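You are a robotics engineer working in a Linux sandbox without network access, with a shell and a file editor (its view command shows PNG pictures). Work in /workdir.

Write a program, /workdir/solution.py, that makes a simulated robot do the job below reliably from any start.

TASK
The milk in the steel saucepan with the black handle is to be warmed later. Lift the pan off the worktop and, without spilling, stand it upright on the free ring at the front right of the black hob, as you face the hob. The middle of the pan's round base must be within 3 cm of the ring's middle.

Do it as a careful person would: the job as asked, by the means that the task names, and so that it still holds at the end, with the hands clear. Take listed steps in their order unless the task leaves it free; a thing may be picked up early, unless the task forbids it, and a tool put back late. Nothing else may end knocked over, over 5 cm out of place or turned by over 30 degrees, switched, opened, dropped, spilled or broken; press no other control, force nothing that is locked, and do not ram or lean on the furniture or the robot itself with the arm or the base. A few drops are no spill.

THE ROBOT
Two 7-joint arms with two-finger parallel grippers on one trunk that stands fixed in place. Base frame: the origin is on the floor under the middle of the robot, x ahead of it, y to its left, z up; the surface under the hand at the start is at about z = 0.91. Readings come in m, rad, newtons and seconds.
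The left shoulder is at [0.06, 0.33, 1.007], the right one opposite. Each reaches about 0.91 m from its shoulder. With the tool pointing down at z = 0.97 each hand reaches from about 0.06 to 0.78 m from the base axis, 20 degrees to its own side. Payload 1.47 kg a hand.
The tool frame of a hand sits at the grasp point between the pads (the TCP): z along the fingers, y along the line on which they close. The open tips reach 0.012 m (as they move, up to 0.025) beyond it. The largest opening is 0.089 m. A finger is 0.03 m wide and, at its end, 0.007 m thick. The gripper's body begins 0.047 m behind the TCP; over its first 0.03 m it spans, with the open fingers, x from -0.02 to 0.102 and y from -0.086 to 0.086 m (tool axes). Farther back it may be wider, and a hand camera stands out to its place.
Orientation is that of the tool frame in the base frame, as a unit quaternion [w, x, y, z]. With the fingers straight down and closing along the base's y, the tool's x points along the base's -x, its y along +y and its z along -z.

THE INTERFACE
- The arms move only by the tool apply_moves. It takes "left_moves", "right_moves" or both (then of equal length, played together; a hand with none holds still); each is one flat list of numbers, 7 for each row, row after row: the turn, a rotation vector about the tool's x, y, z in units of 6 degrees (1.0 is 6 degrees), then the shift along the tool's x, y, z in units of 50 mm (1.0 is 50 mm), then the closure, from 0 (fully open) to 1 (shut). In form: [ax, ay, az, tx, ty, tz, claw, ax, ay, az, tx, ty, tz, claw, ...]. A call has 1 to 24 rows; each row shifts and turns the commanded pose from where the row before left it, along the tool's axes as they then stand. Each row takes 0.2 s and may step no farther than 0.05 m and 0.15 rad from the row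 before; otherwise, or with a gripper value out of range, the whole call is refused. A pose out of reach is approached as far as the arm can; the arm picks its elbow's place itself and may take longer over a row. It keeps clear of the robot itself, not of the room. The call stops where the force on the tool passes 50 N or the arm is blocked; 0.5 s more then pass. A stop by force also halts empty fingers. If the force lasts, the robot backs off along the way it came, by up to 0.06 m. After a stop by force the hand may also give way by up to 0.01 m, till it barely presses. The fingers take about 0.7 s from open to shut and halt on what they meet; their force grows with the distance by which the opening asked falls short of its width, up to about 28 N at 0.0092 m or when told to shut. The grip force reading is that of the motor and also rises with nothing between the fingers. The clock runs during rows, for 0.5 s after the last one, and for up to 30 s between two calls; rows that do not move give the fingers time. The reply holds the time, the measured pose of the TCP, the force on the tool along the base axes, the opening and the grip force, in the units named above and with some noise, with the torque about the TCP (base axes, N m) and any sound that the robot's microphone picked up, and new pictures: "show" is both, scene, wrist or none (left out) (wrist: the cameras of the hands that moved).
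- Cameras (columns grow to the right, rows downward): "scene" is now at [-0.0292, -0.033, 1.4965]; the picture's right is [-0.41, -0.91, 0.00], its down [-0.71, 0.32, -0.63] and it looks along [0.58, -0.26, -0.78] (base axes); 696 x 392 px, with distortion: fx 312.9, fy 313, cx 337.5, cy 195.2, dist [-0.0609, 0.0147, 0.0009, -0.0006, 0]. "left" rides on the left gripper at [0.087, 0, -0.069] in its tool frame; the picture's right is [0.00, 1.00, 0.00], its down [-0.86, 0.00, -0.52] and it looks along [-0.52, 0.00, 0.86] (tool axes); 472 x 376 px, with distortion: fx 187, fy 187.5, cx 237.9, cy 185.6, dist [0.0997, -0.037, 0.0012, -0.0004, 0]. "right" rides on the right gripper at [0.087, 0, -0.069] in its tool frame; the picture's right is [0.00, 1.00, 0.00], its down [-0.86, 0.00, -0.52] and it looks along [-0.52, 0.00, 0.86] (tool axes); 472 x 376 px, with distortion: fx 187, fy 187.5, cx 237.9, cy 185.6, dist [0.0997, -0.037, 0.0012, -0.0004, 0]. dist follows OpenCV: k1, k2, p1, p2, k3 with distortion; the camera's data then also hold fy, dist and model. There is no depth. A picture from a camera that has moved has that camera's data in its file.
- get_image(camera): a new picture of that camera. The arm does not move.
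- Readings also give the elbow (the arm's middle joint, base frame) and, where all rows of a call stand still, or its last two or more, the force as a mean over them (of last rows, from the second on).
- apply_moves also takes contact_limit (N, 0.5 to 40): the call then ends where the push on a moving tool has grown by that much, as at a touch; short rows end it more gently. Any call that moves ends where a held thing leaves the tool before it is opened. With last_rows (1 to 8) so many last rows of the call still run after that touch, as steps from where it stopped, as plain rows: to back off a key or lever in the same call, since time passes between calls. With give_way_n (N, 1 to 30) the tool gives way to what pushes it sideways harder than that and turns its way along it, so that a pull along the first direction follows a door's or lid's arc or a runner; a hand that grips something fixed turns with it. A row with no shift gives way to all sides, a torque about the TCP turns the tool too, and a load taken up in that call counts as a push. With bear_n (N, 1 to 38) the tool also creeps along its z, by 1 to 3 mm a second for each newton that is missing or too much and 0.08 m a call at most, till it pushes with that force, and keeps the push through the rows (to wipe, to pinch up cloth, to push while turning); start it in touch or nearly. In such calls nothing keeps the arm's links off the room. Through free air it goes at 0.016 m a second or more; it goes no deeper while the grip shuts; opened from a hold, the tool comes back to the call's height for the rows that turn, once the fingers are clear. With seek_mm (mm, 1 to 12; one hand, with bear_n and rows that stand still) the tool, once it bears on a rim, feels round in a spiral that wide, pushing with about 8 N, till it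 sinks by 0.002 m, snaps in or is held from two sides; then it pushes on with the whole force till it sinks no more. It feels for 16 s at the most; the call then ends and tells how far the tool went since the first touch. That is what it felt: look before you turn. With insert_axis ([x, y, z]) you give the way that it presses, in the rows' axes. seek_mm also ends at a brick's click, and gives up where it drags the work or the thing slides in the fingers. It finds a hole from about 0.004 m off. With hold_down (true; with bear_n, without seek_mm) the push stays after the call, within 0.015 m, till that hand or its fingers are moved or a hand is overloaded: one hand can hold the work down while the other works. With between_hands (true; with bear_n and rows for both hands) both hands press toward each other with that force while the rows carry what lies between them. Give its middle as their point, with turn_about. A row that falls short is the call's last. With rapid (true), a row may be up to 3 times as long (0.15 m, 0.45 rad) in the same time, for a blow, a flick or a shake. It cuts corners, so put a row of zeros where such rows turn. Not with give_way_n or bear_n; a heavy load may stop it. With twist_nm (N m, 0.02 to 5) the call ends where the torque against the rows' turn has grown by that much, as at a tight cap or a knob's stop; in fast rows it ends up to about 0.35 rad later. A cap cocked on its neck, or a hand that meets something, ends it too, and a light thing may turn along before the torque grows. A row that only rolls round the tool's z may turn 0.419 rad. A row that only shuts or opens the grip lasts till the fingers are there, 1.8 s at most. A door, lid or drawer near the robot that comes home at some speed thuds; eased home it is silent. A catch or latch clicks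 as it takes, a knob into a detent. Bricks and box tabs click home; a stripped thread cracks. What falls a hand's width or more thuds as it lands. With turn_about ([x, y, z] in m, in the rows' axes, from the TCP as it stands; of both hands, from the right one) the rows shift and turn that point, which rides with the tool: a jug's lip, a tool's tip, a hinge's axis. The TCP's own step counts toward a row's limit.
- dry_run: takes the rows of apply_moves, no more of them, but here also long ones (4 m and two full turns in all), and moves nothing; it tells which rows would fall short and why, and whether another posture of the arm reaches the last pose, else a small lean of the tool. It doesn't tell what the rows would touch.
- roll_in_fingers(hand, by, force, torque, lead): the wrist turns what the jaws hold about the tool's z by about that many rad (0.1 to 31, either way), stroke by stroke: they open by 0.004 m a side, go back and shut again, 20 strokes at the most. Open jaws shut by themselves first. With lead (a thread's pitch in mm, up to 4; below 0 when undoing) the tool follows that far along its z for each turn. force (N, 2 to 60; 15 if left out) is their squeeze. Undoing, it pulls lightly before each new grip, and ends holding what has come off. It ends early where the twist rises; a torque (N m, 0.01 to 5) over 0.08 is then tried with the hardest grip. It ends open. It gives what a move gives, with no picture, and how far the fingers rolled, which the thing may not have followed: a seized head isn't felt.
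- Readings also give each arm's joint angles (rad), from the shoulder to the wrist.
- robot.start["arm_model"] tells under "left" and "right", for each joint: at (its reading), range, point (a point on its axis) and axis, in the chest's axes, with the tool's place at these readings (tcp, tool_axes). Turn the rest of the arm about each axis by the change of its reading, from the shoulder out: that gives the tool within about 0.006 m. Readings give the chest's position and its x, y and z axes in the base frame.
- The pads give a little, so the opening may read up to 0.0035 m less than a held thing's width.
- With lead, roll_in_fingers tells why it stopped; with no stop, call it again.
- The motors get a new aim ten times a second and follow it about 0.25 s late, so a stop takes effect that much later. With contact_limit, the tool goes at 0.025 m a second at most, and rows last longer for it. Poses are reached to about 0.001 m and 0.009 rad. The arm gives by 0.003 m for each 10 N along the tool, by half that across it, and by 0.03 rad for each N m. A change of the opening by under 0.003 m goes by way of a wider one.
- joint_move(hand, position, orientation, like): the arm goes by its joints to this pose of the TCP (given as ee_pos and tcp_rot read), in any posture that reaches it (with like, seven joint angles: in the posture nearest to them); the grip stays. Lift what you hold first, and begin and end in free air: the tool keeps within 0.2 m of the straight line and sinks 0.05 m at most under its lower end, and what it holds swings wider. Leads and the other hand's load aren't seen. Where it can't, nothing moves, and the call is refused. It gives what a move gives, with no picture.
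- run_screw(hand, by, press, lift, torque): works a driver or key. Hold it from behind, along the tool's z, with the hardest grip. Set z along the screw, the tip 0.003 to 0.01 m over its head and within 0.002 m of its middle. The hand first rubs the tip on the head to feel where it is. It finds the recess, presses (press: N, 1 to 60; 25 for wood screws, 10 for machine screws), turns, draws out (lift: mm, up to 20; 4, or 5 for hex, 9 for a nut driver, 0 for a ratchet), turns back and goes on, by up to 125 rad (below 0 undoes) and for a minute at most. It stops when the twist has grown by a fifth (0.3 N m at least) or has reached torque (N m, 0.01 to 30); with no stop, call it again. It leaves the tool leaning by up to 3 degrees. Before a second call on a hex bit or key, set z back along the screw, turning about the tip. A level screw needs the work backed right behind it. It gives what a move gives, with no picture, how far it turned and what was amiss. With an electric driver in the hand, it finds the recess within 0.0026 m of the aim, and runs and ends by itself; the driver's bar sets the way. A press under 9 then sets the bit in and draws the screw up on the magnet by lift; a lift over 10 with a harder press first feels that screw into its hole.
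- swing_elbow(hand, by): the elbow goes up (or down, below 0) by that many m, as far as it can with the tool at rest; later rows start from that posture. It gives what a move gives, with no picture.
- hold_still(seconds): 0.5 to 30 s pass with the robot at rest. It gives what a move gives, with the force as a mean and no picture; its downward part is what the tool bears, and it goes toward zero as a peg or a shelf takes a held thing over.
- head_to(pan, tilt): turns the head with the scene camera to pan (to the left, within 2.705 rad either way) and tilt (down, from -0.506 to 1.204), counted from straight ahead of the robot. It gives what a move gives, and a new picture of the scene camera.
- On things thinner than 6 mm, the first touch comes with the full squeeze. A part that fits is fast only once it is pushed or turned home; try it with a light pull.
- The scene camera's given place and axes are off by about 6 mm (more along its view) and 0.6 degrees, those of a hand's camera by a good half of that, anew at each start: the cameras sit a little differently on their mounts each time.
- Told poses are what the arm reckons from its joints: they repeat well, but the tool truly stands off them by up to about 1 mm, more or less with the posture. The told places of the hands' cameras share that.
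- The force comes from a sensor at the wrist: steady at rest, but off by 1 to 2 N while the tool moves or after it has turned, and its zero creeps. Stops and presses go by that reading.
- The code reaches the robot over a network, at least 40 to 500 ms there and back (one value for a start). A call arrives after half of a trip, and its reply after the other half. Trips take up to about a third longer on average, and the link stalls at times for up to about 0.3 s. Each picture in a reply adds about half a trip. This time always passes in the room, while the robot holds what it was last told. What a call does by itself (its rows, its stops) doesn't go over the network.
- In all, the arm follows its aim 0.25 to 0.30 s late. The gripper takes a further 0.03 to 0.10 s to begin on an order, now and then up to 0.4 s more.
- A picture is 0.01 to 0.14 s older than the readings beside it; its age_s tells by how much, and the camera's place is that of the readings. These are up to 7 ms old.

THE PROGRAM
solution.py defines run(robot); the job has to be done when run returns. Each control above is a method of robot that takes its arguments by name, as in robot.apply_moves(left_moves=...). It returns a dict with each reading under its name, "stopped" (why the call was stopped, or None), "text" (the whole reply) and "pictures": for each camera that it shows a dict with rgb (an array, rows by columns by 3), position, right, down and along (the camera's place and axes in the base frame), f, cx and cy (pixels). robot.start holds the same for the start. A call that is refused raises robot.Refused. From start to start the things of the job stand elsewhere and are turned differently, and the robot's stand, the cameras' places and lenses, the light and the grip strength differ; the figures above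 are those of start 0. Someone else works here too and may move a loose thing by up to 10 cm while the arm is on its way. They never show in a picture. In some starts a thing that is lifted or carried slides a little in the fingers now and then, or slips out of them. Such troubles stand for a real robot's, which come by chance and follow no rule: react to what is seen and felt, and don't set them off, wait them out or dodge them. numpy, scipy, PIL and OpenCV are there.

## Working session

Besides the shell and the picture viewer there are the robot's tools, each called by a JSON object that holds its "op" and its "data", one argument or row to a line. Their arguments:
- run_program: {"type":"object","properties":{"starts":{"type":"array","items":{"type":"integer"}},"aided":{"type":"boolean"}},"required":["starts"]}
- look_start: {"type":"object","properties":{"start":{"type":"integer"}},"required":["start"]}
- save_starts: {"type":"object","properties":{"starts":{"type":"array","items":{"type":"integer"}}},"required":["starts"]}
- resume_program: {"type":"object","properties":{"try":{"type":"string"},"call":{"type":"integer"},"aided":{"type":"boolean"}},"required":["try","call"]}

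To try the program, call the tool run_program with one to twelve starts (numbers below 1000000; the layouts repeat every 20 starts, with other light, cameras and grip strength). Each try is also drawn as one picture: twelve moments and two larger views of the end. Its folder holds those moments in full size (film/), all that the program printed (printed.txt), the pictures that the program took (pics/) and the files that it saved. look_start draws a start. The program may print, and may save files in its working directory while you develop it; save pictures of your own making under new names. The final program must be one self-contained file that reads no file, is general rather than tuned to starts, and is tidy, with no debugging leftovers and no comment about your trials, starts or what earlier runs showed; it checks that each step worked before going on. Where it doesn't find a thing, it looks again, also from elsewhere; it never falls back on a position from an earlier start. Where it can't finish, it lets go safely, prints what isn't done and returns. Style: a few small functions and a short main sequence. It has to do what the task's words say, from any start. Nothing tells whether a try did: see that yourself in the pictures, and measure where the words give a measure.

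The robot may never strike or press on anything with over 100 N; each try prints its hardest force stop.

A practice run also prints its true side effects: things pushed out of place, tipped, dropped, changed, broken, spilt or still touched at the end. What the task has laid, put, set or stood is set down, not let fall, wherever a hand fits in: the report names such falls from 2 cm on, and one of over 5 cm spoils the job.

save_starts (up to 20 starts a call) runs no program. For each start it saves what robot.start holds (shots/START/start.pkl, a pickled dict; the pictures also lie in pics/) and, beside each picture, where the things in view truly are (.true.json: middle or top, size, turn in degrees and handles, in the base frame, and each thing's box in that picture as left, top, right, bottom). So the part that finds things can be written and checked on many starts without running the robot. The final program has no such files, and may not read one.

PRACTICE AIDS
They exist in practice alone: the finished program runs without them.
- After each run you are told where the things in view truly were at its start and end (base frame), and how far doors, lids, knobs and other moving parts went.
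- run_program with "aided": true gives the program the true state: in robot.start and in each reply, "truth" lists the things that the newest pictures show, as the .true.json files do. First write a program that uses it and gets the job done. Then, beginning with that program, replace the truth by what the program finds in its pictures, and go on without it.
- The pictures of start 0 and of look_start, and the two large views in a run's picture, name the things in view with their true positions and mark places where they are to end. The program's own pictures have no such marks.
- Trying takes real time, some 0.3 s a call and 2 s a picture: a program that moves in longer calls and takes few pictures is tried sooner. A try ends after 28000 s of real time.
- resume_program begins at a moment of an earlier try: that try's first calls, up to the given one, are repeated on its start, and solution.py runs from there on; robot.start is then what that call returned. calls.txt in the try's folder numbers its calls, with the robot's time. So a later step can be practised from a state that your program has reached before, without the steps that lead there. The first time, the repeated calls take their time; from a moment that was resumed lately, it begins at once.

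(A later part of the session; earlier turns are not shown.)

{"op": "run_program", "data": {
  "starts": [4,2,3,5,6,8,9,10,11,12,14,15],
  "aided": true
}}

```text
start 4: the program ran to its end; ended at 79 s after 47 calls; force stops 0; side effects: none; picture: runs/015_start4/film.png
truly, at the start (base frame, m): milk pan middle [0.615, -0.165, 0.959], turned -90.0 degrees; hob front right ring top [0.627, 0.129, 0.916], turned -90.0 degrees; hob three zone key middle [0.472, 0.186, 0.916], slid to -0.0 (shut 0.0, open 0.002); hob four zone key middle [0.472, 0.146, 0.916], slid to -0.0 (shut 0.0, open 0.002); hob two zone key middle [0.472, 0.226, 0.916], slid to -0.0 (shut 0.0, open 0.002); hob one zone key middle [0.472, 0.266, 0.916], slid to -0.0 (shut 0.0, open 0.002); microwave door middle [0.586, -0.744, 0.991], turned to 0.0 degrees (shut 0.0, open 100.0); hob plus key middle [0.472, 0.326, 0.916], slid to -0.0 (shut 0.0, open 0.002); hob minus key middle [0.472, 0.366, 0.916], slid to -0.0 (shut 0.0, open 0.002); teaspoon middle [0.47, -0.35, 0.917], turned -80.0 degrees; oven temperature dial middle [0.365, 0.107, 0.816], turned to 0.0 degrees (shut 0.0, open 260.0); hob power key middle [0.472, 0.406, 0.916], slid to -0.0 (shut 0.0, open 0.002); mug middle [0.61, -0.418, 0.957], turned -90.0 degrees; microwave power dial middle [0.558, -0.974, 1.044], turned to 180.0 degrees (shut 0.0, open 180.0); oven mode dial middle [0.365, 0.447, 0.816], turned to 0.0 degrees (shut 0.0, open 270.0)
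truly, at the end (base frame, m): milk pan middle [0.618, 0.054, 0.965], turned -97.0 degrees; hob front right ring top [0.627, 0.129, 0.916], turned -90.0 degrees; hob power key middle [0.472, 0.406, 0.916], slid to -0.0 (shut 0.0, open 0.002); hob minus key middle [0.472, 0.366, 0.916], slid to -0.0 (shut 0.0, open 0.002); teaspoon middle [0.47, -0.35, 0.917], turned -80.0 degrees; hob plus key middle [0.472, 0.326, 0.916], slid to -0.0 (shut 0.0, open 0.002); mug middle [0.61, -0.418, 0.957], turned -90.0 degrees; oven mode dial middle [0.365, 0.447, 0.816], turned to 0.0 degrees (shut 0.0, open 270.0); hob one zone key middle [0.472, 0.266, 0.916], slid to -0.0 (shut 0.0, open 0.002); kettle lid middle [0.81, -0.336, 1.125], turned to -0.0 degrees (shut 0.0, open 82.0); hob two zone key middle [0.472, 0.226, 0.916], slid to -0.0 (shut 0.0, open 0.002)
truly, parts that move: hob three zone key slides from 0 (shut) to 2 (open) mm: -0 at the start, -0 to -0 on the way, -0 at the end; hob four zone key slides from 0 (shut) to 2 (open) mm: -0 at the start, -0 to -0 on the way, -0 at the end; hob two zone key slides from 0 (shut) to 2 (open) mm: -0 at the start, -0 to -0 on the way, -0 at the end; hob one zone key slides from 0 (shut) to 2 (open) mm: -0 at the start, -0 to -0 on the way, -0 at the end; microwave door turns from 0 (shut) to 100 (open) degrees: 0 at the start, 0 to 0 on the way, 0 at the end; hob plus key slides from 0 (shut) to 2 (open) mm: -0 at the start, -0 to -0 on the way, -0 at the end; hob minus key slides from 0 (shut) to 2 (open) mm: -0 at the start, -0 to -0 on the way, -0 at the end; oven temperature dial turns from 0 (shut) to 260 (open) degrees: 0 at the start, 0 to 0 on the way, 0 at the end
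Done: the pan stands 2 mm from the middle of the ring.

start 2: the program ran to its end; ended at 77 s after 49 calls; force stops 0; side effects: none; picture: runs/015_start2/film.png
truly, at the start (base frame, m): milk pan middle [0.571, -0.112, 0.959], turned -90.0 degrees; hob front right ring top [0.577, 0.179, 0.916], turned -90.0 degrees; microwave door middle [0.536, -0.694, 0.991], turned to 0.0 degrees (shut 0.0, open 100.0); hob four zone key middle [0.422, 0.196, 0.916], slid to -0.0 (shut 0.0, open 0.002); hob three zone key middle [0.422, 0.236, 0.916], slid to -0.0 (shut 0.0, open 0.002); hob two zone key middle [0.422, 0.276, 0.916], slid to -0.0 (shut 0.0, open 0.002); hob one zone key middle [0.422, 0.316, 0.916], slid to -0.0 (shut 0.0, open 0.002); hob plus key middle [0.422, 0.376, 0.916], slid to -0.0 (shut 0.0, open 0.002); hob minus key middle [0.422, 0.416, 0.916], slid to -0.0 (shut 0.0, open 0.002); teaspoon middle [0.42, -0.3, 0.917], turned -80.0 degrees; mug middle [0.56, -0.368, 0.957], turned -90.0 degrees; oven temperature dial middle [0.315, 0.157, 0.816], turned to 0.0 degrees (shut 0.0, open 260.0); hob power key middle [0.422, 0.456, 0.916], slid to -0.0 (shut 0.0, open 0.002); microwave power dial middle [0.508, -0.924, 1.044], turned to 180.0 degrees (shut 0.0, open 180.0); kettle switch middle [0.663, -0.338, 0.948], turned to 0.0 degrees (shut 0.0, open 14.0); microwave timer dial middle [0.508, -0.924, 0.947], turned to 0.0 degrees (shut 0.0, open 300.0)
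truly, at the end (base frame, m): milk pan middle [0.569, 0.104, 0.965], turned -91.0 degrees; hob front right ring top [0.577, 0.179, 0.916], turned -90.0 degrees; hob power key middle [0.422, 0.456, 0.916], slid to -0.0 (shut 0.0, open 0.002); hob minus key middle [0.422, 0.416, 0.916], slid to -0.0 (shut 0.0, open 0.002); hob plus key middle [0.422, 0.376, 0.916], slid to -0.0 (shut 0.0, open 0.002); mug middle [0.56, -0.368, 0.957], turned -90.0 degrees; teaspoon middle [0.42, -0.3, 0.917], turned -80.0 degrees; hob one zone key middle [0.422, 0.316, 0.916], slid to -0.0 (shut 0.0, open 0.002); kettle lid middle [0.76, -0.286, 1.125], turned to -0.0 degrees (shut 0.0, open 82.0); hob two zone key middle [0.422, 0.276, 0.916], slid to -0.0 (shut 0.0, open 0.002); oven mode dial middle [0.315, 0.497, 0.816], turned to 0.0 degrees (shut 0.0, open 270.0); hob three zone key middle [0.422, 0.236, 0.916], slid to -0.0 (shut 0.0, open 0.002); kettle switch middle [0.663, -0.338, 0.948], turned to 0.0 degrees (shut 0.0, open 14.0); hob four zone key middle [0.422, 0.196, 0.916], slid to -0.0 (shut 0.0, open 0.002); kettle middle [0.76, -0.314, 1.024], turned -90.0 degrees
truly, parts that move: microwave door turns from 0 (shut) to 100 (open) degrees: 0 at the start, 0 to 0 on the way, 0 at the end; hob four zone key slides from 0 (shut) to 2 (open) mm: -0 at the start, -0 to -0 on the way, -0 at the end; hob three zone key slides from 0 (shut) to 2 (open) mm: -0 at the start, -0 to -0 on the way, -0 at the end; hob two zone key slides from 0 (shut) to 2 (open) mm: -0 at the start, -0 to -0 on the way, -0 at the end; hob one zone key slides from 0 (shut) to 2 (open) mm: -0 at the start, -0 to -0 on the way, -0 at the end; hob plus key slides from 0 (shut) to 2 (open) mm: -0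 at the start, -0 to -0 on the way, -0 at the end; hob minus key slides from 0 (shut) to 2 (open) mm: -0 at the start, -0 to -0 on the way, -0 at the end; oven temperature dial turns from 0 (shut) to 260 (open) degrees: 0 at the start, 0 to 0 on the way, 0 at the end
Done: the pan stands 2 mm from the middle of the ring.

start 3: the program ran to its end; ended at 79 s after 46 calls; force stops 0; side effects: none; picture: runs/015_start3/film.png
truly, at the start (base frame, m): milk pan middle [0.5, -0.167, 0.959], turned -90.0 degrees; hob front right ring top [0.527, 0.129, 0.916], turned -90.0 degrees; hob four zone key middle [0.372, 0.147, 0.916], slid to -0.0 (shut 0.0, open 0.002); hob three zone key middle [0.372, 0.187, 0.916], slid to -0.0 (shut 0.0, open 0.002); hob two zone key middle [0.372, 0.227, 0.916], slid to -0.0 (shut 0.0, open 0.002); hob one zone key middle [0.372, 0.267, 0.916], slid to -0.0 (shut 0.0, open 0.002); hob plus key middle [0.372, 0.327, 0.916], slid to -0.0 (shut 0.0, open 0.002); hob minus key middle [0.372, 0.367, 0.916], slid to -0.0 (shut 0.0, open 0.002); oven temperature dial middle [0.265, 0.107, 0.816], turned to 0.0 degrees (shut 0.0, open 260.0); hob power key middle [0.372, 0.407, 0.916], slid to -0.0 (shut 0.0, open 0.002); teaspoon middle [0.37, -0.35, 0.917], turned -80.0 degrees; mug middle [0.51, -0.418, 0.957], turned -90.0 degrees; kettle lid middle [0.71, -0.336, 1.125], turned to -0.0 degrees (shut 0.0, open 82.0); lid middle [0.77, -0.14, 1.063], turned -90.0 degrees; kettle switch middle [0.613, -0.388, 0.948], turned to 0.0 degrees (shut 0.0, open 14.0)
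truly, at the end (base frame, m): milk pan middle [0.523, 0.052, 0.965], turned -96.0 degrees; hob front right ring top [0.527, 0.129, 0.916], turned -90.0 degrees; hob power key middle [0.372, 0.407, 0.916], slid to -0.0 (shut 0.0, open 0.002); kettle lid middle [0.71, -0.336, 1.125], turned to -0.0 degrees (shut 0.0, open 82.0); hob minus key middle [0.372, 0.367, 0.916], slid to -0.0 (shut 0.0, open 0.002); hob plus key middle [0.372, 0.327, 0.916], slid to -0.0 (shut 0.0, open 0.002); mug middle [0.51, -0.418, 0.957], turned -90.0 degrees; teaspoon middle [0.37, -0.35, 0.917], turned -80.0 degrees; hob one zone key middle [0.372, 0.267, 0.916], slid to -0.0 (shut 0.0, open 0.002); kettle switch middle [0.613, -0.388, 0.948], turned to 0.0 degrees (shut 0.0, open 14.0); oven mode dial middle [0.265, 0.447, 0.816], turned to 0.0 degrees (shut 0.0, open 270.0); hob two zone key middle [0.372, 0.227, 0.916], slid to -0.0 (shut 0.0, open 0.002); kettle middle [0.71, -0.364, 1.024], turned -90.0 degrees; lid middle [0.77, -0.14, 1.063], turned -90.0 degrees; hob three zone key middle [0.372, 0.187, 0.916], slid to -0.0 (shut 0.0, open 0.002)
truly, parts that move: hob four zone key slides from 0 (shut) to 2 (open) mm: -0 at the start, -0 to -0 on the way, -0 at the end; hob three zone key slides from 0 (shut) to 2 (open) mm: -0 at the start, -0 to -0 on the way, -0 at the end; hob two zone key slides from 0 (shut) to 2 (open) mm: -0 at the start, -0 to -0 on the way, -0 at the end; hob one zone key slides from 0 (shut) to 2 (open) mm: -0 at the start, -0 to -0 on the way, -0 at the end; hob plus key slides from 0 (shut) to 2 (open) mm: -0 at the start, -0 to -0 on the way, -0 at the end; hob minus key slides from 0 (shut) to 2 (open) mm: -0 at the start, -0 to -0 on the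 way, -0 at the end; oven temperature dial turns from 0 (shut) to 260 (open) degrees: 0 at the start, 0 to 0 on the way, 0 at the end; hob power key slides from 0 (shut) to 2 (open) mm: -0 at the start, -0 to -0 on the way, -0 at the end
Done: the pan stands 5 mm from the middle of the ring.

start 5: the program ran to its end; ended at 77 s after 51 calls; force stops 0; side effects: none; picture: runs/015_start5/film.png
truly, at the start (base frame, m): milk pan middle [0.565, -0.188, 0.959], turned -90.0 degrees; hob front right ring top [0.577, 0.129, 0.916], turned -90.0 degrees; hob three zone key middle [0.422, 0.186, 0.916], slid to -0.0 (shut 0.0, open 0.002); hob four zone key middle [0.422, 0.146, 0.916], slid to -0.0 (shut 0.0, open 0.002); hob two zone key middle [0.422, 0.226, 0.916], slid to -0.0 (shut 0.0, open 0.002); hob one zone key middle [0.422, 0.266, 0.916], slid to -0.0 (shut 0.0, open 0.002); hob plus key middle [0.422, 0.326, 0.916], slid to -0.0 (shut 0.0, open 0.002); hob minus key middle [0.422, 0.366, 0.916], slid to -0.0 (shut 0.0, open 0.002); oven temperature dial middle [0.315, 0.107, 0.816], turned to 0.0 degrees (shut 0.0, open 260.0); hob power key middle [0.422, 0.406, 0.916], slid to -0.0 (shut 0.0, open 0.002); teaspoon middle [0.42, -0.35, 0.917], turned -80.0 degrees; mug middle [0.56, -0.418, 0.957], turned -90.0 degrees; oven mode dial middle [0.315, 0.447, 0.816], turned to 0.0 degrees (shut 0.0, open 270.0)
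truly, at the end (base frame, m): milk pan middle [0.571, 0.052, 0.965], turned -91.0 degrees; hob front right ring top [0.577, 0.129, 0.916], turned -90.0 degrees; hob power key middle [0.422, 0.406, 0.916], slid to -0.0 (shut 0.0, open 0.002); hob minus key middle [0.422, 0.366, 0.916], slid to -0.0 (shut 0.0, open 0.002); hob plus key middle [0.422, 0.326, 0.916], slid to -0.0 (shut 0.0, open 0.002); teaspoon middle [0.42, -0.35, 0.917], turned -80.0 degrees; kettle lid middle [0.76, -0.336, 1.125], turned to -0.0 degrees (shut 0.0, open 82.0); mug middle [0.56, -0.418, 0.957], turned -90.0 degrees; hob one zone key middle [0.422, 0.266, 0.916], slid to -0.0 (shut 0.0, open 0.002); oven mode dial middle [0.315, 0.447, 0.816], turned to 0.0 degrees (shut 0.0, open 270.0); hob two zone key middle [0.422, 0.226, 0.916], slid to -0.0 (shut 0.0, open 0.002); kettle switch middle [0.663, -0.388, 0.948], turned to 0.0 degrees (shut 0.0, open 14.0); hob three zone key middle [0.422, 0.186, 0.916], slid to -0.0 (shut 0.0, open 0.002)
truly, parts that move: hob three zone key slides from 0 (shut) to 2 (open) mm: -0 at the start, -0 to -0 on the way, -0 at the end; hob four zone key slides from 0 (shut) to 2 (open) mm: -0 at the start, -0 to -0 on the way, -0 at the end; hob two zone key slides from 0 (shut) to 2 (open) mm: -0 at the start, -0 to -0 on the way, -0 at the end; hob one zone key slides from 0 (shut) to 2 (open) mm: -0 at the start, -0 to -0 on the way, -0 at the end; hob plus key slides from 0 (shut) to 2 (open) mm: -0 at the start, -0 to -0 on the way, -0 at the end; hob minus key slides from 0 (shut) to 2 (open) mm: -0 at the start, -0 to -0 on the way, -0 at the end; oven temperature dial turns from 0 (shut) to 260 (open) degrees: 0 at the start, 0 to 0 on the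 way, 0 at the end; hob power key slides from 0 (shut) to 2 (open) mm: -0 at the start, -0 to -0 on the way, -0 at the end
Done: the pan stands 2 mm from the middle of the ring.

start 6: the program ran to its end; ended at 78 s after 48 calls; force stops 0; side effects: none; picture: runs/015_start6/film.png
truly, at the start (base frame, m): milk pan middle [0.493, -0.234, 0.959], turned -90.0 degrees; hob front right ring top [0.527, 0.079, 0.916], turned -90.0 degrees; hob four zone key middle [0.372, 0.097, 0.916], slid to -0.0 (shut 0.0, open 0.002); hob three zone key middle [0.372, 0.137, 0.916], slid to -0.0 (shut 0.0, open 0.002); hob two zone key middle [0.372, 0.177, 0.916], slid to -0.0 (shut 0.0, open 0.002); hob one zone key middle [0.372, 0.217, 0.916], slid to -0.0 (shut 0.0, open 0.002); hob plus key middle [0.372, 0.277, 0.916], slid to -0.0 (shut 0.0, open 0.002); teaspoon middle [0.37, -0.4, 0.917], turned -80.0 degrees; hob minus key middle [0.372, 0.317, 0.916], slid to -0.0 (shut 0.0, open 0.002); oven temperature dial middle [0.265, 0.057, 0.816], turned to 0.0 degrees (shut 0.0, open 260.0); hob power key middle [0.372, 0.357, 0.916], slid to -0.0 (shut 0.0, open 0.002); mug middle [0.51, -0.468, 0.957], turned -90.0 degrees; lid middle [0.77, -0.19, 1.063], turned -90.0 degrees
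truly, at the end (base frame, m): milk pan middle [0.518, 0.005, 0.965], turned -95.0 degrees; hob front right ring top [0.527, 0.079, 0.916], turned -90.0 degrees; hob power key middle [0.372, 0.357, 0.916], slid to -0.0 (shut 0.0, open 0.002); kettle lid middle [0.71, -0.386, 1.125], turned to -0.0 degrees (shut 0.0, open 82.0); hob minus key middle [0.372, 0.317, 0.916], slid to -0.0 (shut 0.0, open 0.002); hob plus key middle [0.372, 0.277, 0.916], slid to -0.0 (shut 0.0, open 0.002); mug middle [0.51, -0.468, 0.957], turned -90.0 degrees; teaspoon middle [0.37, -0.4, 0.917], turned -80.0 degrees; oven mode dial middle [0.265, 0.397, 0.816], turned to 0.0 degrees (shut 0.0, open 270.0); hob one zone key middle [0.372, 0.217, 0.916], slid to -0.0 (shut 0.0, open 0.002); lid middle [0.77, -0.19, 1.063], turned -90.0 degrees; kettle switch middle [0.613, -0.438, 0.948], turned to 0.0 degrees (shut 0.0, open 14.0); kettle middle [0.71, -0.414, 1.024], turned -90.0 degrees; hob two zone key middle [0.372, 0.177, 0.916], slid to -0.0 (shut 0.0, open 0.002)
truly, parts that move: hob four zone key slides from 0 (shut) to 2 (open) mm: -0 at the start, -0 to -0 on the way, -0 at the end; hob three zone key slides from 0 (shut) to 2 (open) mm: -0 at the start, -0 to -0 on the way, -0 at the end; hob two zone key slides from 0 (shut) to 2 (open) mm: -0 at the start, -0 to -0 on the way, -0 at the end; hob one zone key slides from 0 (shut) to 2 (open) mm: -0 at the start, -0 to -0 on the way, -0 at the end; hob plus key slides from 0 (shut) to 2 (open) mm: -0 at the start, -0 to -0 on the way, -0 at the end; hob minus key slides from 0 (shut) to 2 (open) mm: -0 at the start, -0 to -0 on the way, -0 at the end; oven temperature dial turns from 0 (shut) to 260 (open) degrees: 0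 at the start, 0 to 0 on the way, 0 at the end; hob power key slides from 0 (shut) to 2 (open) mm: -0 at the start, -0 to -0 on the way, -0 at the end
Done: the pan stands 2 mm from the middle of the ring.

start 8: the program ran to its end; ended at 101 s after 49 calls; force stops 0; side effects: none; picture: runs/015_start8/film.png
truly, at the start (base frame, m): milk pan middle [0.492, -0.203, 0.959], turned -90.0 degrees; hob front right ring top [0.527, 0.129, 0.916], turned -90.0 degrees; hob four zone key middle [0.372, 0.147, 0.916], slid to -0.0 (shut 0.0, open 0.002); hob three zone key middle [0.372, 0.187, 0.916], slid to -0.0 (shut 0.0, open 0.002); hob two zone key middle [0.372, 0.227, 0.916], slid to -0.0 (shut 0.0, open 0.002); hob one zone key middle [0.372, 0.267, 0.916], slid to -0.0 (shut 0.0, open 0.002); hob plus key middle [0.372, 0.327, 0.916], slid to -0.0 (shut 0.0, open 0.002); hob minus key middle [0.372, 0.367, 0.916], slid to -0.0 (shut 0.0, open 0.002); teaspoon middle [0.37, -0.35, 0.917], turned -80.0 degrees; oven temperature dial middle [0.265, 0.107, 0.816], turned to 0.0 degrees (shut 0.0, open 260.0); hob power key middle [0.372, 0.407, 0.916], slid to -0.0 (shut 0.0, open 0.002); mug middle [0.51, -0.418, 0.957], turned -90.0 degrees; kettle lid middle [0.71, -0.336, 1.125], turned to -0.0 degrees (shut 0.0, open 82.0); kettle switch middle [0.613, -0.388, 0.948], turned to 0.0 degrees (shut 0.0, open 14.0); lid middle [0.77, -0.14, 1.063], turned -90.0 degrees
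truly, at the end (base frame, m): milk pan middle [0.529, 0.053, 0.965], turned -92.0 degrees; hob front right ring top [0.527, 0.129, 0.916], turned -90.0 degrees; hob power key middle [0.372, 0.407, 0.916], slid to -0.0 (shut 0.0, open 0.002); kettle lid middle [0.71, -0.336, 1.125], turned to -0.0 degrees (shut 0.0, open 82.0); hob minus key middle [0.372, 0.367, 0.916], slid to -0.0 (shut 0.0, open 0.002); hob plus key middle [0.372, 0.327, 0.916], slid to -0.0 (shut 0.0, open 0.002); mug middle [0.51, -0.418, 0.957], turned -90.0 degrees; teaspoon middle [0.37, -0.35, 0.917], turned -80.0 degrees; hob one zone key middle [0.372, 0.267, 0.916], slid to -0.0 (shut 0.0, open 0.002); kettle switch middle [0.613, -0.388, 0.948], turned to 0.0 degrees (shut 0.0, open 14.0); oven mode dial middle [0.265, 0.447, 0.816], turned to 0.0 degrees (shut 0.0, open 270.0); hob two zone key middle [0.372, 0.227, 0.916], slid to -0.0 (shut 0.0, open 0.002); kettle middle [0.71, -0.364, 1.024], turned -90.0 degrees; lid middle [0.77, -0.14, 1.063], turned -90.0 degrees; hob three zone key middle [0.372, 0.187, 0.916], slid to -0.0 (shut 0.0, open 0.002)
truly, parts that move: hob four zone key slides from 0 (shut) to 2 (open) mm: -0 at the start, -0 to -0 on the way, -0 at the end; hob three zone key slides from 0 (shut) to 2 (open) mm: -0 at the start, -0 to -0 on the way, -0 at the end; hob two zone key slides from 0 (shut) to 2 (open) mm: -0 at the start, -0 to -0 on the way, -0 at the end; hob one zone key slides from 0 (shut) to 2 (open) mm: -0 at the start, -0 to -0 on the way, -0 at the end; hob plus key slides from 0 (shut) to 2 (open) mm: -0 at the start, -0 to -0 on the way, -0 at the end; hob minus key slides from 0 (shut) to 2 (open) mm: -0 at the start, -0 to -0 on the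 way, -0 at the end; oven temperature dial turns from 0 (shut) to 260 (open) degrees: 0 at the start, 0 to 0 on the way, 0 at the end; hob power key slides from 0 (shut) to 2 (open) mm: -0 at the start, -0 to -0 on the way, -0 at the end
Done: the pan stands 5 mm from the middle of the ring.

start 9: the program ran to its end; ended at 79 s after 47 calls; force stops 0; side effects: none; picture: runs/015_start9/film.png
truly, at the start (base frame, m): milk pan middle [0.556, -0.164, 0.959], turned -90.0 degrees; hob front right ring top [0.576, 0.129, 0.916], turned -90.0 degrees; hob three zone key middle [0.422, 0.187, 0.916], slid to -0.0 (shut 0.0, open 0.002); hob four zone key middle [0.422, 0.147, 0.916], slid to -0.0 (shut 0.0, open 0.002); hob two zone key middle [0.422, 0.227, 0.916], slid to -0.0 (shut 0.0, open 0.002); hob one zone key middle [0.422, 0.267, 0.916], slid to -0.0 (shut 0.0, open 0.002); hob plus key middle [0.422, 0.327, 0.916], slid to -0.0 (shut 0.0, open 0.002); hob minus key middle [0.422, 0.367, 0.916], slid to -0.0 (shut 0.0, open 0.002); hob power key middle [0.422, 0.407, 0.916], slid to -0.0 (shut 0.0, open 0.002); oven temperature dial middle [0.315, 0.107, 0.816], turned to 0.0 degrees (shut 0.0, open 260.0); teaspoon middle [0.42, -0.35, 0.917], turned -80.0 degrees; mug middle [0.56, -0.418, 0.957], turned -90.0 degrees; oven mode dial middle [0.315, 0.447, 0.816], turned to 0.0 degrees (shut 0.0, open 270.0); kettle lid middle [0.761, -0.335, 1.125], turned to -0.0 degrees (shut 0.0, open 82.0)
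truly, at the end (base frame, m): milk pan middle [0.572, 0.053, 0.965], turned -91.0 degrees; hob front right ring top [0.576, 0.129, 0.916], turned -90.0 degrees; hob power key middle [0.422, 0.407, 0.916], slid to -0.0 (shut 0.0, open 0.002); hob minus key middle [0.422, 0.367, 0.916], slid to -0.0 (shut 0.0, open 0.002); hob plus key middle [0.422, 0.327, 0.916], slid to -0.0 (shut 0.0, open 0.002); teaspoon middle [0.42, -0.35, 0.917], turned -80.0 degrees; kettle lid middle [0.761, -0.335, 1.125], turned to -0.0 degrees (shut 0.0, open 82.0); mug middle [0.56, -0.418, 0.957], turned -90.0 degrees; hob one zone key middle [0.422, 0.267, 0.916], slid to -0.0 (shut 0.0, open 0.002); oven mode dial middle [0.315, 0.447, 0.816], turned to 0.0 degrees (shut 0.0, open 270.0); hob two zone key middle [0.422, 0.227, 0.916], slid to -0.0 (shut 0.0, open 0.002); kettle switch middle [0.663, -0.387, 0.948], turned to 0.0 degrees (shut 0.0, open 14.0); hob three zone key middle [0.422, 0.187, 0.916], slid to -0.0 (shut 0.0, open 0.002)
truly, parts that move: hob three zone key slides from 0 (shut) to 2 (open) mm: -0 at the start, -0 to -0 on the way, -0 at the end; hob four zone key slides from 0 (shut) to 2 (open) mm: -0 at the start, -0 to -0 on the way, -0 at the end; hob two zone key slides from 0 (shut) to 2 (open) mm: -0 at the start, -0 to -0 on the way, -0 at the end; hob one zone key slides from 0 (shut) to 2 (open) mm: -0 at the start, -0 to -0 on the way, -0 at the end; hob plus key slides from 0 (shut) to 2 (open) mm: -0 at the start, -0 to -0 on the way, -0 at the end; hob minus key slides from 0 (shut) to 2 (open) mm: -0 at the start, -0 to -0 on the way, -0 at the end; hob power key slides from 0 (shut) to 2 (open) mm: -0 at the start, -0 to -0 on the way, -0 at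 the end; oven temperature dial turns from 0 (shut) to 260 (open) degrees: 0 at the start, 0 to 0 on the way, 0 at the end
Done: the pan stands 2 mm from the middle of the ring.

start 10: the program ran to its end; ended at 80 s after 46 calls; force stops 0; side effects: none; picture: runs/015_start10/film.png
truly, at the start (base frame, m): milk pan middle [0.548, -0.165, 0.959], turned -90.0 degrees; hob front right ring top [0.577, 0.129, 0.916], turned -90.0 degrees; hob four zone key middle [0.422, 0.146, 0.916], slid to -0.0 (shut 0.0, open 0.002); hob three zone key middle [0.422, 0.186, 0.916], slid to -0.0 (shut 0.0, open 0.002); hob two zone key middle [0.422, 0.226, 0.916], slid to -0.0 (shut 0.0, open 0.002); hob one zone key middle [0.422, 0.266, 0.916], slid to -0.0 (shut 0.0, open 0.002); hob plus key middle [0.422, 0.326, 0.916], slid to -0.0 (shut 0.0, open 0.002); hob minus key middle [0.422, 0.366, 0.916], slid to -0.0 (shut 0.0, open 0.002); oven temperature dial middle [0.315, 0.107, 0.816], turned to 0.0 degrees (shut 0.0, open 260.0); hob power key middle [0.422, 0.406, 0.916], slid to -0.0 (shut 0.0, open 0.002); teaspoon middle [0.42, -0.35, 0.917], turned -80.0 degrees; mug middle [0.56, -0.418, 0.957], turned -90.0 degrees; oven mode dial middle [0.315, 0.447, 0.816], turned to 0.0 degrees (shut 0.0, open 270.0)
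truly, at the end (base frame, m): milk pan middle [0.57, 0.052, 0.965], turned -96.0 degrees; hob front right ring top [0.577, 0.129, 0.916], turned -90.0 degrees; hob power key middle [0.422, 0.406, 0.916], slid to -0.0 (shut 0.0, open 0.002); hob minus key middle [0.422, 0.366, 0.916], slid to -0.0 (shut 0.0, open 0.002); hob plus key middle [0.422, 0.326, 0.916], slid to -0.0 (shut 0.0, open 0.002); teaspoon middle [0.42, -0.35, 0.917], turned -80.0 degrees; kettle lid middle [0.76, -0.336, 1.125], turned to -0.0 degrees (shut 0.0, open 82.0); mug middle [0.56, -0.418, 0.957], turned -90.0 degrees; hob one zone key middle [0.422, 0.266, 0.916], slid to -0.0 (shut 0.0, open 0.002); oven mode dial middle [0.315, 0.447, 0.816], turned to 0.0 degrees (shut 0.0, open 270.0); hob two zone key middle [0.422, 0.226, 0.916], slid to -0.0 (shut 0.0, open 0.002); kettle switch middle [0.663, -0.388, 0.948], turned to 0.0 degrees (shut 0.0, open 14.0); hob three zone key middle [0.422, 0.186, 0.916], slid to -0.0 (shut 0.0, open 0.002)
truly, parts that move: hob four zone key slides from 0 (shut) to 2 (open) mm: -0 at the start, -0 to -0 on the way, -0 at the end; hob three zone key slides from 0 (shut) to 2 (open) mm: -0 at the start, -0 to -0 on the way, -0 at the end; hob two zone key slides from 0 (shut) to 2 (open) mm: -0 at the start, -0 to -0 on the way, -0 at the end; hob one zone key slides from 0 (shut) to 2 (open) mm: -0 at the start, -0 to -0 on the way, -0 at the end; hob plus key slides from 0 (shut) to 2 (open) mm: -0 at the start, -0 to -0 on the way, -0 at the end; hob minus key slides from 0 (shut) to 2 (open) mm: -0 at the start, -0 to -0 on the way, -0 at the end; oven temperature dial turns from 0 (shut) to 260 (open) degrees: 0 at the start, 0 to 0 on the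 way, 0 at the end; hob power key slides from 0 (shut) to 2 (open) mm: -0 at the start, -0 to -0 on the way, -0 at the end
Done: the pan stands 4 mm from the middle of the ring.

start 11: the program ran to its end; ended at 86 s after 47 calls; force stops 0; side effects: none; picture: runs/015_start11/film.png
truly, at the start (base frame, m): milk pan middle [0.536, -0.197, 0.959], turned -90.0 degrees; hob front right ring top [0.577, 0.129, 0.916], turned -90.0 degrees; hob four zone key middle [0.422, 0.146, 0.916], slid to -0.0 (shut 0.0, open 0.002); hob three zone key middle [0.422, 0.186, 0.916], slid to -0.0 (shut 0.0, open 0.002); hob two zone key middle [0.422, 0.226, 0.916], slid to -0.0 (shut 0.0, open 0.002); hob one zone key middle [0.422, 0.266, 0.916], slid to -0.0 (shut 0.0, open 0.002); hob plus key middle [0.422, 0.326, 0.916], slid to -0.0 (shut 0.0, open 0.002); oven temperature dial middle [0.315, 0.107, 0.816], turned to 0.0 degrees (shut 0.0, open 260.0); hob minus key middle [0.422, 0.366, 0.916], slid to -0.0 (shut 0.0, open 0.002); hob power key middle [0.422, 0.406, 0.916], slid to -0.0 (shut 0.0, open 0.002); teaspoon middle [0.42, -0.35, 0.917], turned -80.0 degrees; mug middle [0.56, -0.418, 0.957], turned -90.0 degrees
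truly, at the end (base frame, m): milk pan middle [0.579, 0.055, 0.965], turned -91.0 degrees; hob front right ring top [0.577, 0.129, 0.916], turned -90.0 degrees; hob power key middle [0.422, 0.406, 0.916], slid to -0.0 (shut 0.0, open 0.002); hob minus key middle [0.422, 0.366, 0.916], slid to -0.0 (shut 0.0, open 0.002); hob plus key middle [0.422, 0.326, 0.916], slid to -0.0 (shut 0.0, open 0.002); teaspoon middle [0.42, -0.35, 0.917], turned -80.0 degrees; kettle lid middle [0.76, -0.336, 1.125], turned to -0.0 degrees (shut 0.0, open 82.0); mug middle [0.56, -0.418, 0.957], turned -90.0 degrees; hob one zone key middle [0.422, 0.266, 0.916], slid to -0.0 (shut 0.0, open 0.002); oven mode dial middle [0.315, 0.447, 0.816], turned to 0.0 degrees (shut 0.0, open 270.0); hob two zone key middle [0.422, 0.226, 0.916], slid to -0.0 (shut 0.0, open 0.002); kettle switch middle [0.663, -0.388, 0.948], turned to 0.0 degrees (shut 0.0, open 14.0); hob three zone key middle [0.422, 0.186, 0.916], slid to -0.0 (shut 0.0, open 0.002)
truly, parts that move: hob four zone key slides from 0 (shut) to 2 (open) mm: -0 at the start, -0 to -0 on the way, -0 at the end; hob three zone key slides from 0 (shut) to 2 (open) mm: -0 at the start, -0 to -0 on the way, -0 at the end; hob two zone key slides from 0 (shut) to 2 (open) mm: -0 at the start, -0 to -0 on the way, -0 at the end; hob one zone key slides from 0 (shut) to 2 (open) mm: -0 at the start, -0 to -0 on the way, -0 at the end; hob plus key slides from 0 (shut) to 2 (open) mm: -0 at the start, -0 to -0 on the way, -0 at the end; oven temperature dial turns from 0 (shut) to 260 (open) degrees: 0 at the start, 0 to 0 on the way, 0 at the end; hob minus key slides from 0 (shut) to 2 (open) mm: -0 at the start, -0 to -0 on the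 way, -0 at the end; hob power key slides from 0 (shut) to 2 (open) mm: -0 at the start, -0 to -0 on the way, -0 at the end
Done: the pan stands 3 mm from the middle of the ring.

start 12: the program ran to its end; ended at 81 s after 47 calls; force stops 0; side effects: none; picture: runs/015_start12/film.png
truly, at the start (base frame, m): milk pan middle [0.548, -0.233, 0.959], turned -90.0 degrees; hob front right ring top [0.577, 0.079, 0.916], turned -90.0 degrees; hob four zone key middle [0.422, 0.096, 0.916], slid to -0.0 (shut 0.0, open 0.002); hob three zone key middle [0.422, 0.136, 0.916], slid to -0.0 (shut 0.0, open 0.002); hob two zone key middle [0.422, 0.176, 0.916], slid to -0.0 (shut 0.0, open 0.002); hob one zone key middle [0.422, 0.216, 0.916], slid to -0.0 (shut 0.0, open 0.002); hob plus key middle [0.422, 0.276, 0.916], slid to -0.0 (shut 0.0, open 0.002); hob minus key middle [0.422, 0.316, 0.916], slid to -0.0 (shut 0.0, open 0.002); oven temperature dial middle [0.315, 0.057, 0.816], turned to 0.0 degrees (shut 0.0, open 260.0); hob power key middle [0.422, 0.356, 0.916], slid to -0.0 (shut 0.0, open 0.002); teaspoon middle [0.42, -0.4, 0.917], turned -80.0 degrees; mug middle [0.56, -0.468, 0.957], turned -90.0 degrees
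truly, at the end (base frame, m): milk pan middle [0.57, 0.004, 0.965], turned -96.0 degrees; hob front right ring top [0.577, 0.079, 0.916], turned -90.0 degrees; hob power key middle [0.422, 0.356, 0.916], slid to -0.0 (shut 0.0, open 0.002); hob minus key middle [0.422, 0.316, 0.916], slid to -0.0 (shut 0.0, open 0.002); kettle lid middle [0.76, -0.386, 1.125], turned to -0.0 degrees (shut 0.0, open 82.0); hob plus key middle [0.422, 0.276, 0.916], slid to -0.0 (shut 0.0, open 0.002); teaspoon middle [0.42, -0.4, 0.917], turned -80.0 degrees; mug middle [0.56, -0.468, 0.957], turned -90.0 degrees; oven mode dial middle [0.315, 0.397, 0.816], turned to 0.0 degrees (shut 0.0, open 270.0); hob one zone key middle [0.422, 0.216, 0.916], slid to -0.0 (shut 0.0, open 0.002); kettle switch middle [0.663, -0.438, 0.948], turned to 0.0 degrees (shut 0.0, open 14.0)
truly, parts that move: hob four zone key slides from 0 (shut) to 2 (open) mm: -0 at the start, -0 to -0 on the way, -0 at the end; hob three zone key slides from 0 (shut) to 2 (open) mm: -0 at the start, -0 to -0 on the way, -0 at the end; hob two zone key slides from 0 (shut) to 2 (open) mm: -0 at the start, -0 to -0 on the way, -0 at the end; hob one zone key slides from 0 (shut) to 2 (open) mm: -0 at the start, -0 to -0 on the way, -0 at the end; hob plus key slides from 0 (shut) to 2 (open) mm: -0 at the start, -0 to -0 on the way, -0 at the end; hob minus key slides from 0 (shut) to 2 (open) mm: -0 at the start, -0 to -0 on the way, -0 at the end; oven temperature dial turns from 0 (shut) to 260 (open) degrees: 0 at the start, 0 to 0 on the way, 0 at the end; hob power key slides from 0 (shut) to 2 (open) mm: -0 at the start, -0 to -0 on the way, -0 at the end
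Done: the pan stands 6 mm from the middle of the ring.

start 14: the program ran to its end; ended at 77 s after 42 calls; force stops 0; side effects: none; picture: runs/015_start14/film.png
truly, at the start (base frame, m): milk pan middle [0.582, -0.2, 0.959], turned -90.0 degrees; hob front right ring top [0.626, 0.129, 0.916], turned -90.0 degrees; microwave door middle [0.586, -0.744, 0.991], turned to 0.0 degrees (shut 0.0, open 100.0); hob three zone key middle [0.472, 0.187, 0.916], slid to -0.0 (shut 0.0, open 0.002); hob four zone key middle [0.472, 0.147, 0.916], slid to -0.0 (shut 0.0, open 0.002); hob two zone key middle [0.472, 0.227, 0.916], slid to -0.0 (shut 0.0, open 0.002); hob one zone key middle [0.472, 0.267, 0.916], slid to -0.0 (shut 0.0, open 0.002); teaspoon middle [0.47, -0.35, 0.917], turned -80.0 degrees; hob plus key middle [0.472, 0.327, 0.916], slid to -0.0 (shut 0.0, open 0.002); hob minus key middle [0.472, 0.367, 0.916], slid to -0.0 (shut 0.0, open 0.002); mug middle [0.61, -0.418, 0.957], turned -90.0 degrees; hob power key middle [0.472, 0.407, 0.916], slid to -0.0 (shut 0.0, open 0.002); oven temperature dial middle [0.365, 0.107, 0.816], turned to 0.0 degrees (shut 0.0, open 260.0); microwave power dial middle [0.558, -0.973, 1.044], turned to 180.0 degrees (shut 0.0, open 180.0)
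truly, at the end (base frame, m): milk pan middle [0.604, 0.043, 0.965], turned -111.0 degrees; hob front right ring top [0.626, 0.129, 0.916], turned -90.0 degrees; hob power key middle [0.472, 0.407, 0.916], slid to -0.0 (shut 0.0, open 0.002); hob minus key middle [0.472, 0.367, 0.916], slid to -0.0 (shut 0.0, open 0.002); teaspoon middle [0.47, -0.35, 0.917], turned -80.0 degrees; hob plus key middle [0.472, 0.327, 0.916], slid to -0.0 (shut 0.0, open 0.002); mug middle [0.61, -0.418, 0.957], turned -90.0 degrees; oven mode dial middle [0.365, 0.447, 0.816], turned to 0.0 degrees (shut 0.0, open 270.0); hob one zone key middle [0.472, 0.267, 0.916], slid to -0.0 (shut 0.0, open 0.002); kettle lid middle [0.811, -0.335, 1.125], turned to -0.0 degrees (shut 0.0, open 82.0); hob two zone key middle [0.472, 0.227, 0.916], slid to -0.0 (shut 0.0, open 0.002)
truly, parts that move: microwave door turns from 0 (shut) to 100 (open) degrees: 0 at the start, 0 to 0 on the way, 0 at the end; hob three zone key slides from 0 (shut) to 2 (open) mm: -0 at the start, -0 to -0 on the way, -0 at the end; hob four zone key slides from 0 (shut) to 2 (open) mm: -0 at the start, -0 to -0 on the way, -0 at the end; hob two zone key slides from 0 (shut) to 2 (open) mm: -0 at the start, -0 to -0 on the way, -0 at the end; hob one zone key slides from 0 (shut) to 2 (open) mm: -0 at the start, -0 to -0 on the way, -0 at the end; hob plus key slides from 0 (shut) to 2 (open) mm: -0 at the start, -0 to -0 on the way, -0 at the end; hob minus key slides from 0 (shut) to 2 (open) mm: -0 at the start, -0 to -0 on the way, -0 at the end; hob power key slides from 0 (shut) to 2 (open) mm: -0 at the start, -0 to -0 on the way, -0 at the end
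Done: the pan stands 15 mm from the middle of the ring.

start 15: the program ran to its end; ended at 70 s after 45 calls; force stops 0; side effects: none; picture: runs/015_start15/film.png
truly, at the start (base frame, m): milk pan middle [0.523, -0.188, 0.959], turned -90.0 degrees; hob front right ring top [0.527, 0.129, 0.916], turned -90.0 degrees; hob four zone key middle [0.372, 0.147, 0.916], slid to -0.0 (shut 0.0, open 0.002); hob three zone key middle [0.372, 0.187, 0.916], slid to -0.0 (shut 0.0, open 0.002); hob two zone key middle [0.372, 0.227, 0.916], slid to -0.0 (shut 0.0, open 0.002); hob one zone key middle [0.372, 0.267, 0.916], slid to -0.0 (shut 0.0, open 0.002); hob plus key middle [0.372, 0.327, 0.916], slid to -0.0 (shut 0.0, open 0.002); hob minus key middle [0.372, 0.367, 0.916], slid to -0.0 (shut 0.0, open 0.002); hob power key middle [0.372, 0.407, 0.916], slid to -0.0 (shut 0.0, open 0.002); teaspoon middle [0.37, -0.35, 0.917], turned -80.0 degrees; oven temperature dial middle [0.265, 0.107, 0.816], turned to 0.0 degrees (shut 0.0, open 260.0); mug middle [0.51, -0.418, 0.957], turned -90.0 degrees; kettle lid middle [0.71, -0.336, 1.125], turned to -0.0 degrees (shut 0.0, open 82.0); lid middle [0.77, -0.14, 1.063], turned -90.0 degrees; kettle switch middle [0.613, -0.388, 0.948], turned to 0.0 degrees (shut 0.0, open 14.0); coffee jar middle [0.77, -0.14, 0.991], turned -90.0 degrees
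truly, at the end (base frame, m): milk pan middle [0.524, 0.057, 0.965], turned -91.0 degrees; hob front right ring top [0.527, 0.129, 0.916], turned -90.0 degrees; hob power key middle [0.372, 0.407, 0.916], slid to -0.0 (shut 0.0, open 0.002); kettle lid middle [0.71, -0.336, 1.125], turned to -0.0 degrees (shut 0.0, open 82.0); hob minus key middle [0.372, 0.367, 0.916], slid to -0.0 (shut 0.0, open 0.002); hob plus key middle [0.372, 0.327, 0.916], slid to -0.0 (shut 0.0, open 0.002); mug middle [0.51, -0.418, 0.957], turned -90.0 degrees; teaspoon middle [0.37, -0.35, 0.917], turned -80.0 degrees; hob one zone key middle [0.372, 0.267, 0.916], slid to -0.0 (shut 0.0, open 0.002); kettle switch middle [0.613, -0.388, 0.948], turned to 0.0 degrees (shut 0.0, open 14.0); oven mode dial middle [0.265, 0.447, 0.816], turned to 0.0 degrees (shut 0.0, open 270.0); hob two zone key middle [0.372, 0.227, 0.916], slid to -0.0 (shut 0.0, open 0.002); kettle middle [0.71, -0.364, 1.024], turned -90.0 degrees; lid middle [0.77, -0.14, 1.063], turned -90.0 degrees; hob three zone key middle [0.372, 0.187, 0.916], slid to -0.0 (shut 0.0, open 0.002)
truly, parts that move: hob four zone key slides from 0 (shut) to 2 (open) mm: -0 at the start, -0 to -0 on the way, -0 at the end; hob three zone key slides from 0 (shut) to 2 (open) mm: -0 at the start, -0 to -0 on the way, -0 at the end; hob two zone key slides from 0 (shut) to 2 (open) mm: -0 at the start, -0 to -0 on the way, -0 at the end; hob one zone key slides from 0 (shut) to 2 (open) mm: -0 at the start, -0 to -0 on the way, -0 at the end; hob plus key slides from 0 (shut) to 2 (open) mm: -0 at the start, -0 to -0 on the way, -0 at the end; hob minus key slides from 0 (shut) to 2 (open) mm: -0 at the start, -0 to -0 on the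 way, -0 at the end; hob power key slides from 0 (shut) to 2 (open) mm: -0 at the start, -0 to -0 on the way, -0 at the end; oven temperature dial turns from 0 (shut) to 260 (open) degrees: 0 at the start, 0 to 0 on the way, 0 at the end
Done: the pan stands 4 mm from the middle of the ring.
```

```bash
cd /workdir; python3 dev/summ.py 'runs/015_*'
```

```text
015_start10 err [ 5. -4.] yaw -96.0 tilt 2.0 wrist [[-2, -2, 1]] gap (0.0196, 0.0196, '22.9') Fz -5.7 Tx (-0.72, -0.68) sd (-2.7, 0.04) q1 [0.1] sc 0.439 | Done: 4 mm. 
015_start11 err [8. 0.] yaw -91.0 tilt 2.0 wrist [[-6, -4, 2]] gap (0.0196, 0.0196, '27.6') Fz -6.2 Tx (-0.66, -0.62) sd (-0.8, -0.05) q1 [0.1] sc 0.39 | Done: 3 mm. 
015_start12 err [ 5. -1.] yaw -96.0 tilt 2.0 wrist [[-1, 4, 0]] gap (0.0192, 0.0192, '28.0') Fz -6.1 Tx (-0.65, -0.6) sd (-1.1, 0.1) q1 [0.0] sc 0.412 | Done: 6 mm. 
015_start14 err [  8. -18.] yaw -111.0 tilt 14.0 wrist [[-8, -1, 0]] gap (0.0191, 0.0191, '27.7') Fz -0.3 Tx (-0.61, -0.57) sd (-0.1, -0.02) q1 [0.1] sc 0.413 | Done: 15 mm. 
      PAN [-0.019, -0.02, 0.012, -7.0, 3.0] at  65.1 draw_back<let_go apply_moves [5] p[0.54
      PAN [0.01, -0.002, -0.013, 7.0, -3.0] at  67.8 rise<stand_by apply_moves [9] p[0.538,-
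015_start15 err [2. 3.] yaw -91.0 tilt 2.0 wrist [[-7, -3, 1]] gap (0.0192, 0.0192, '27.7') Fz -6.3 Tx (-0.68, -0.62) sd (-0.6, -0.05) q1 [0.1] sc 0.37 | Done: 4 mm. 
015_start2 err [-3.  0.] yaw -91.0 tilt 2.0 wrist [[0, -1, 0]] gap (0.0192, 0.0192, '27.5') Fz -6.2 Tx (-0.65, -0.62) sd (-1.9, -0.2) q1 [0.0] sc 0.47 | Done: 2 mm. 
015_start3 err [ 8. -2.] yaw -96.0 tilt 2.0 wrist [[-8, -1, 2]] gap (0.0192, 0.0196, '27.9') Fz -6.3 Tx (-0.66, -0.61) sd (-2.1, 0.07) q1 [0.0] sc 0.338 | Done: 5 mm. 
015_start4 err [ 3. -1.] yaw -97.0 tilt 2.0 wrist [[-1, 0, 0]] gap (0.0191, 0.0191, '27.6') Fz -6.1 Tx (-0.65, -0.62) sd (-2.9, -0.05) q1 [0.1] sc 0.494 | Done: 2 mm. 
015_start5 err [-2. -2.] yaw -91.0 tilt 2.0 wrist [[-3, -1, 1]] gap (0.0192, 0.0192, '27.8') Fz -6.1 Tx (-0.66, -0.63) sd (-0.9, -0.26) q1 [0.1] sc 0.414 | Done: 2 mm. 
015_start6 err [ 0. -1.] yaw -95.0 tilt 2.0 wrist [[-7, 2, 1]] gap (0.0192, 0.0192, '27.9') Fz -6.9 Tx (-0.6, -0.59) sd (-0.1, 0.07) q1 [0.1] sc 0.383 | Done: 2 mm. 
015_start8 err [ 8. -1.] yaw -92.0 tilt 2.0 wrist [[-4, 2, 0]] gap (0.0192, 0.0192, '27.5') Fz -6.3 Tx (-0.6, -0.57) sd (-1.6, -0.35) q1 [0.1] sc 0.483 | Done: 5 mm. 
015_start9 err [ 1. -1.] yaw -91.0 tilt 2.0 wrist [[-4, -2, 1]] gap (0.0192, 0.0192, '28.0') Fz -6.0 Tx (-0.67, -0.64) sd (-2.8, -0.22) q1 [0.0] sc 0.444 | Done: 2 mm. 
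```

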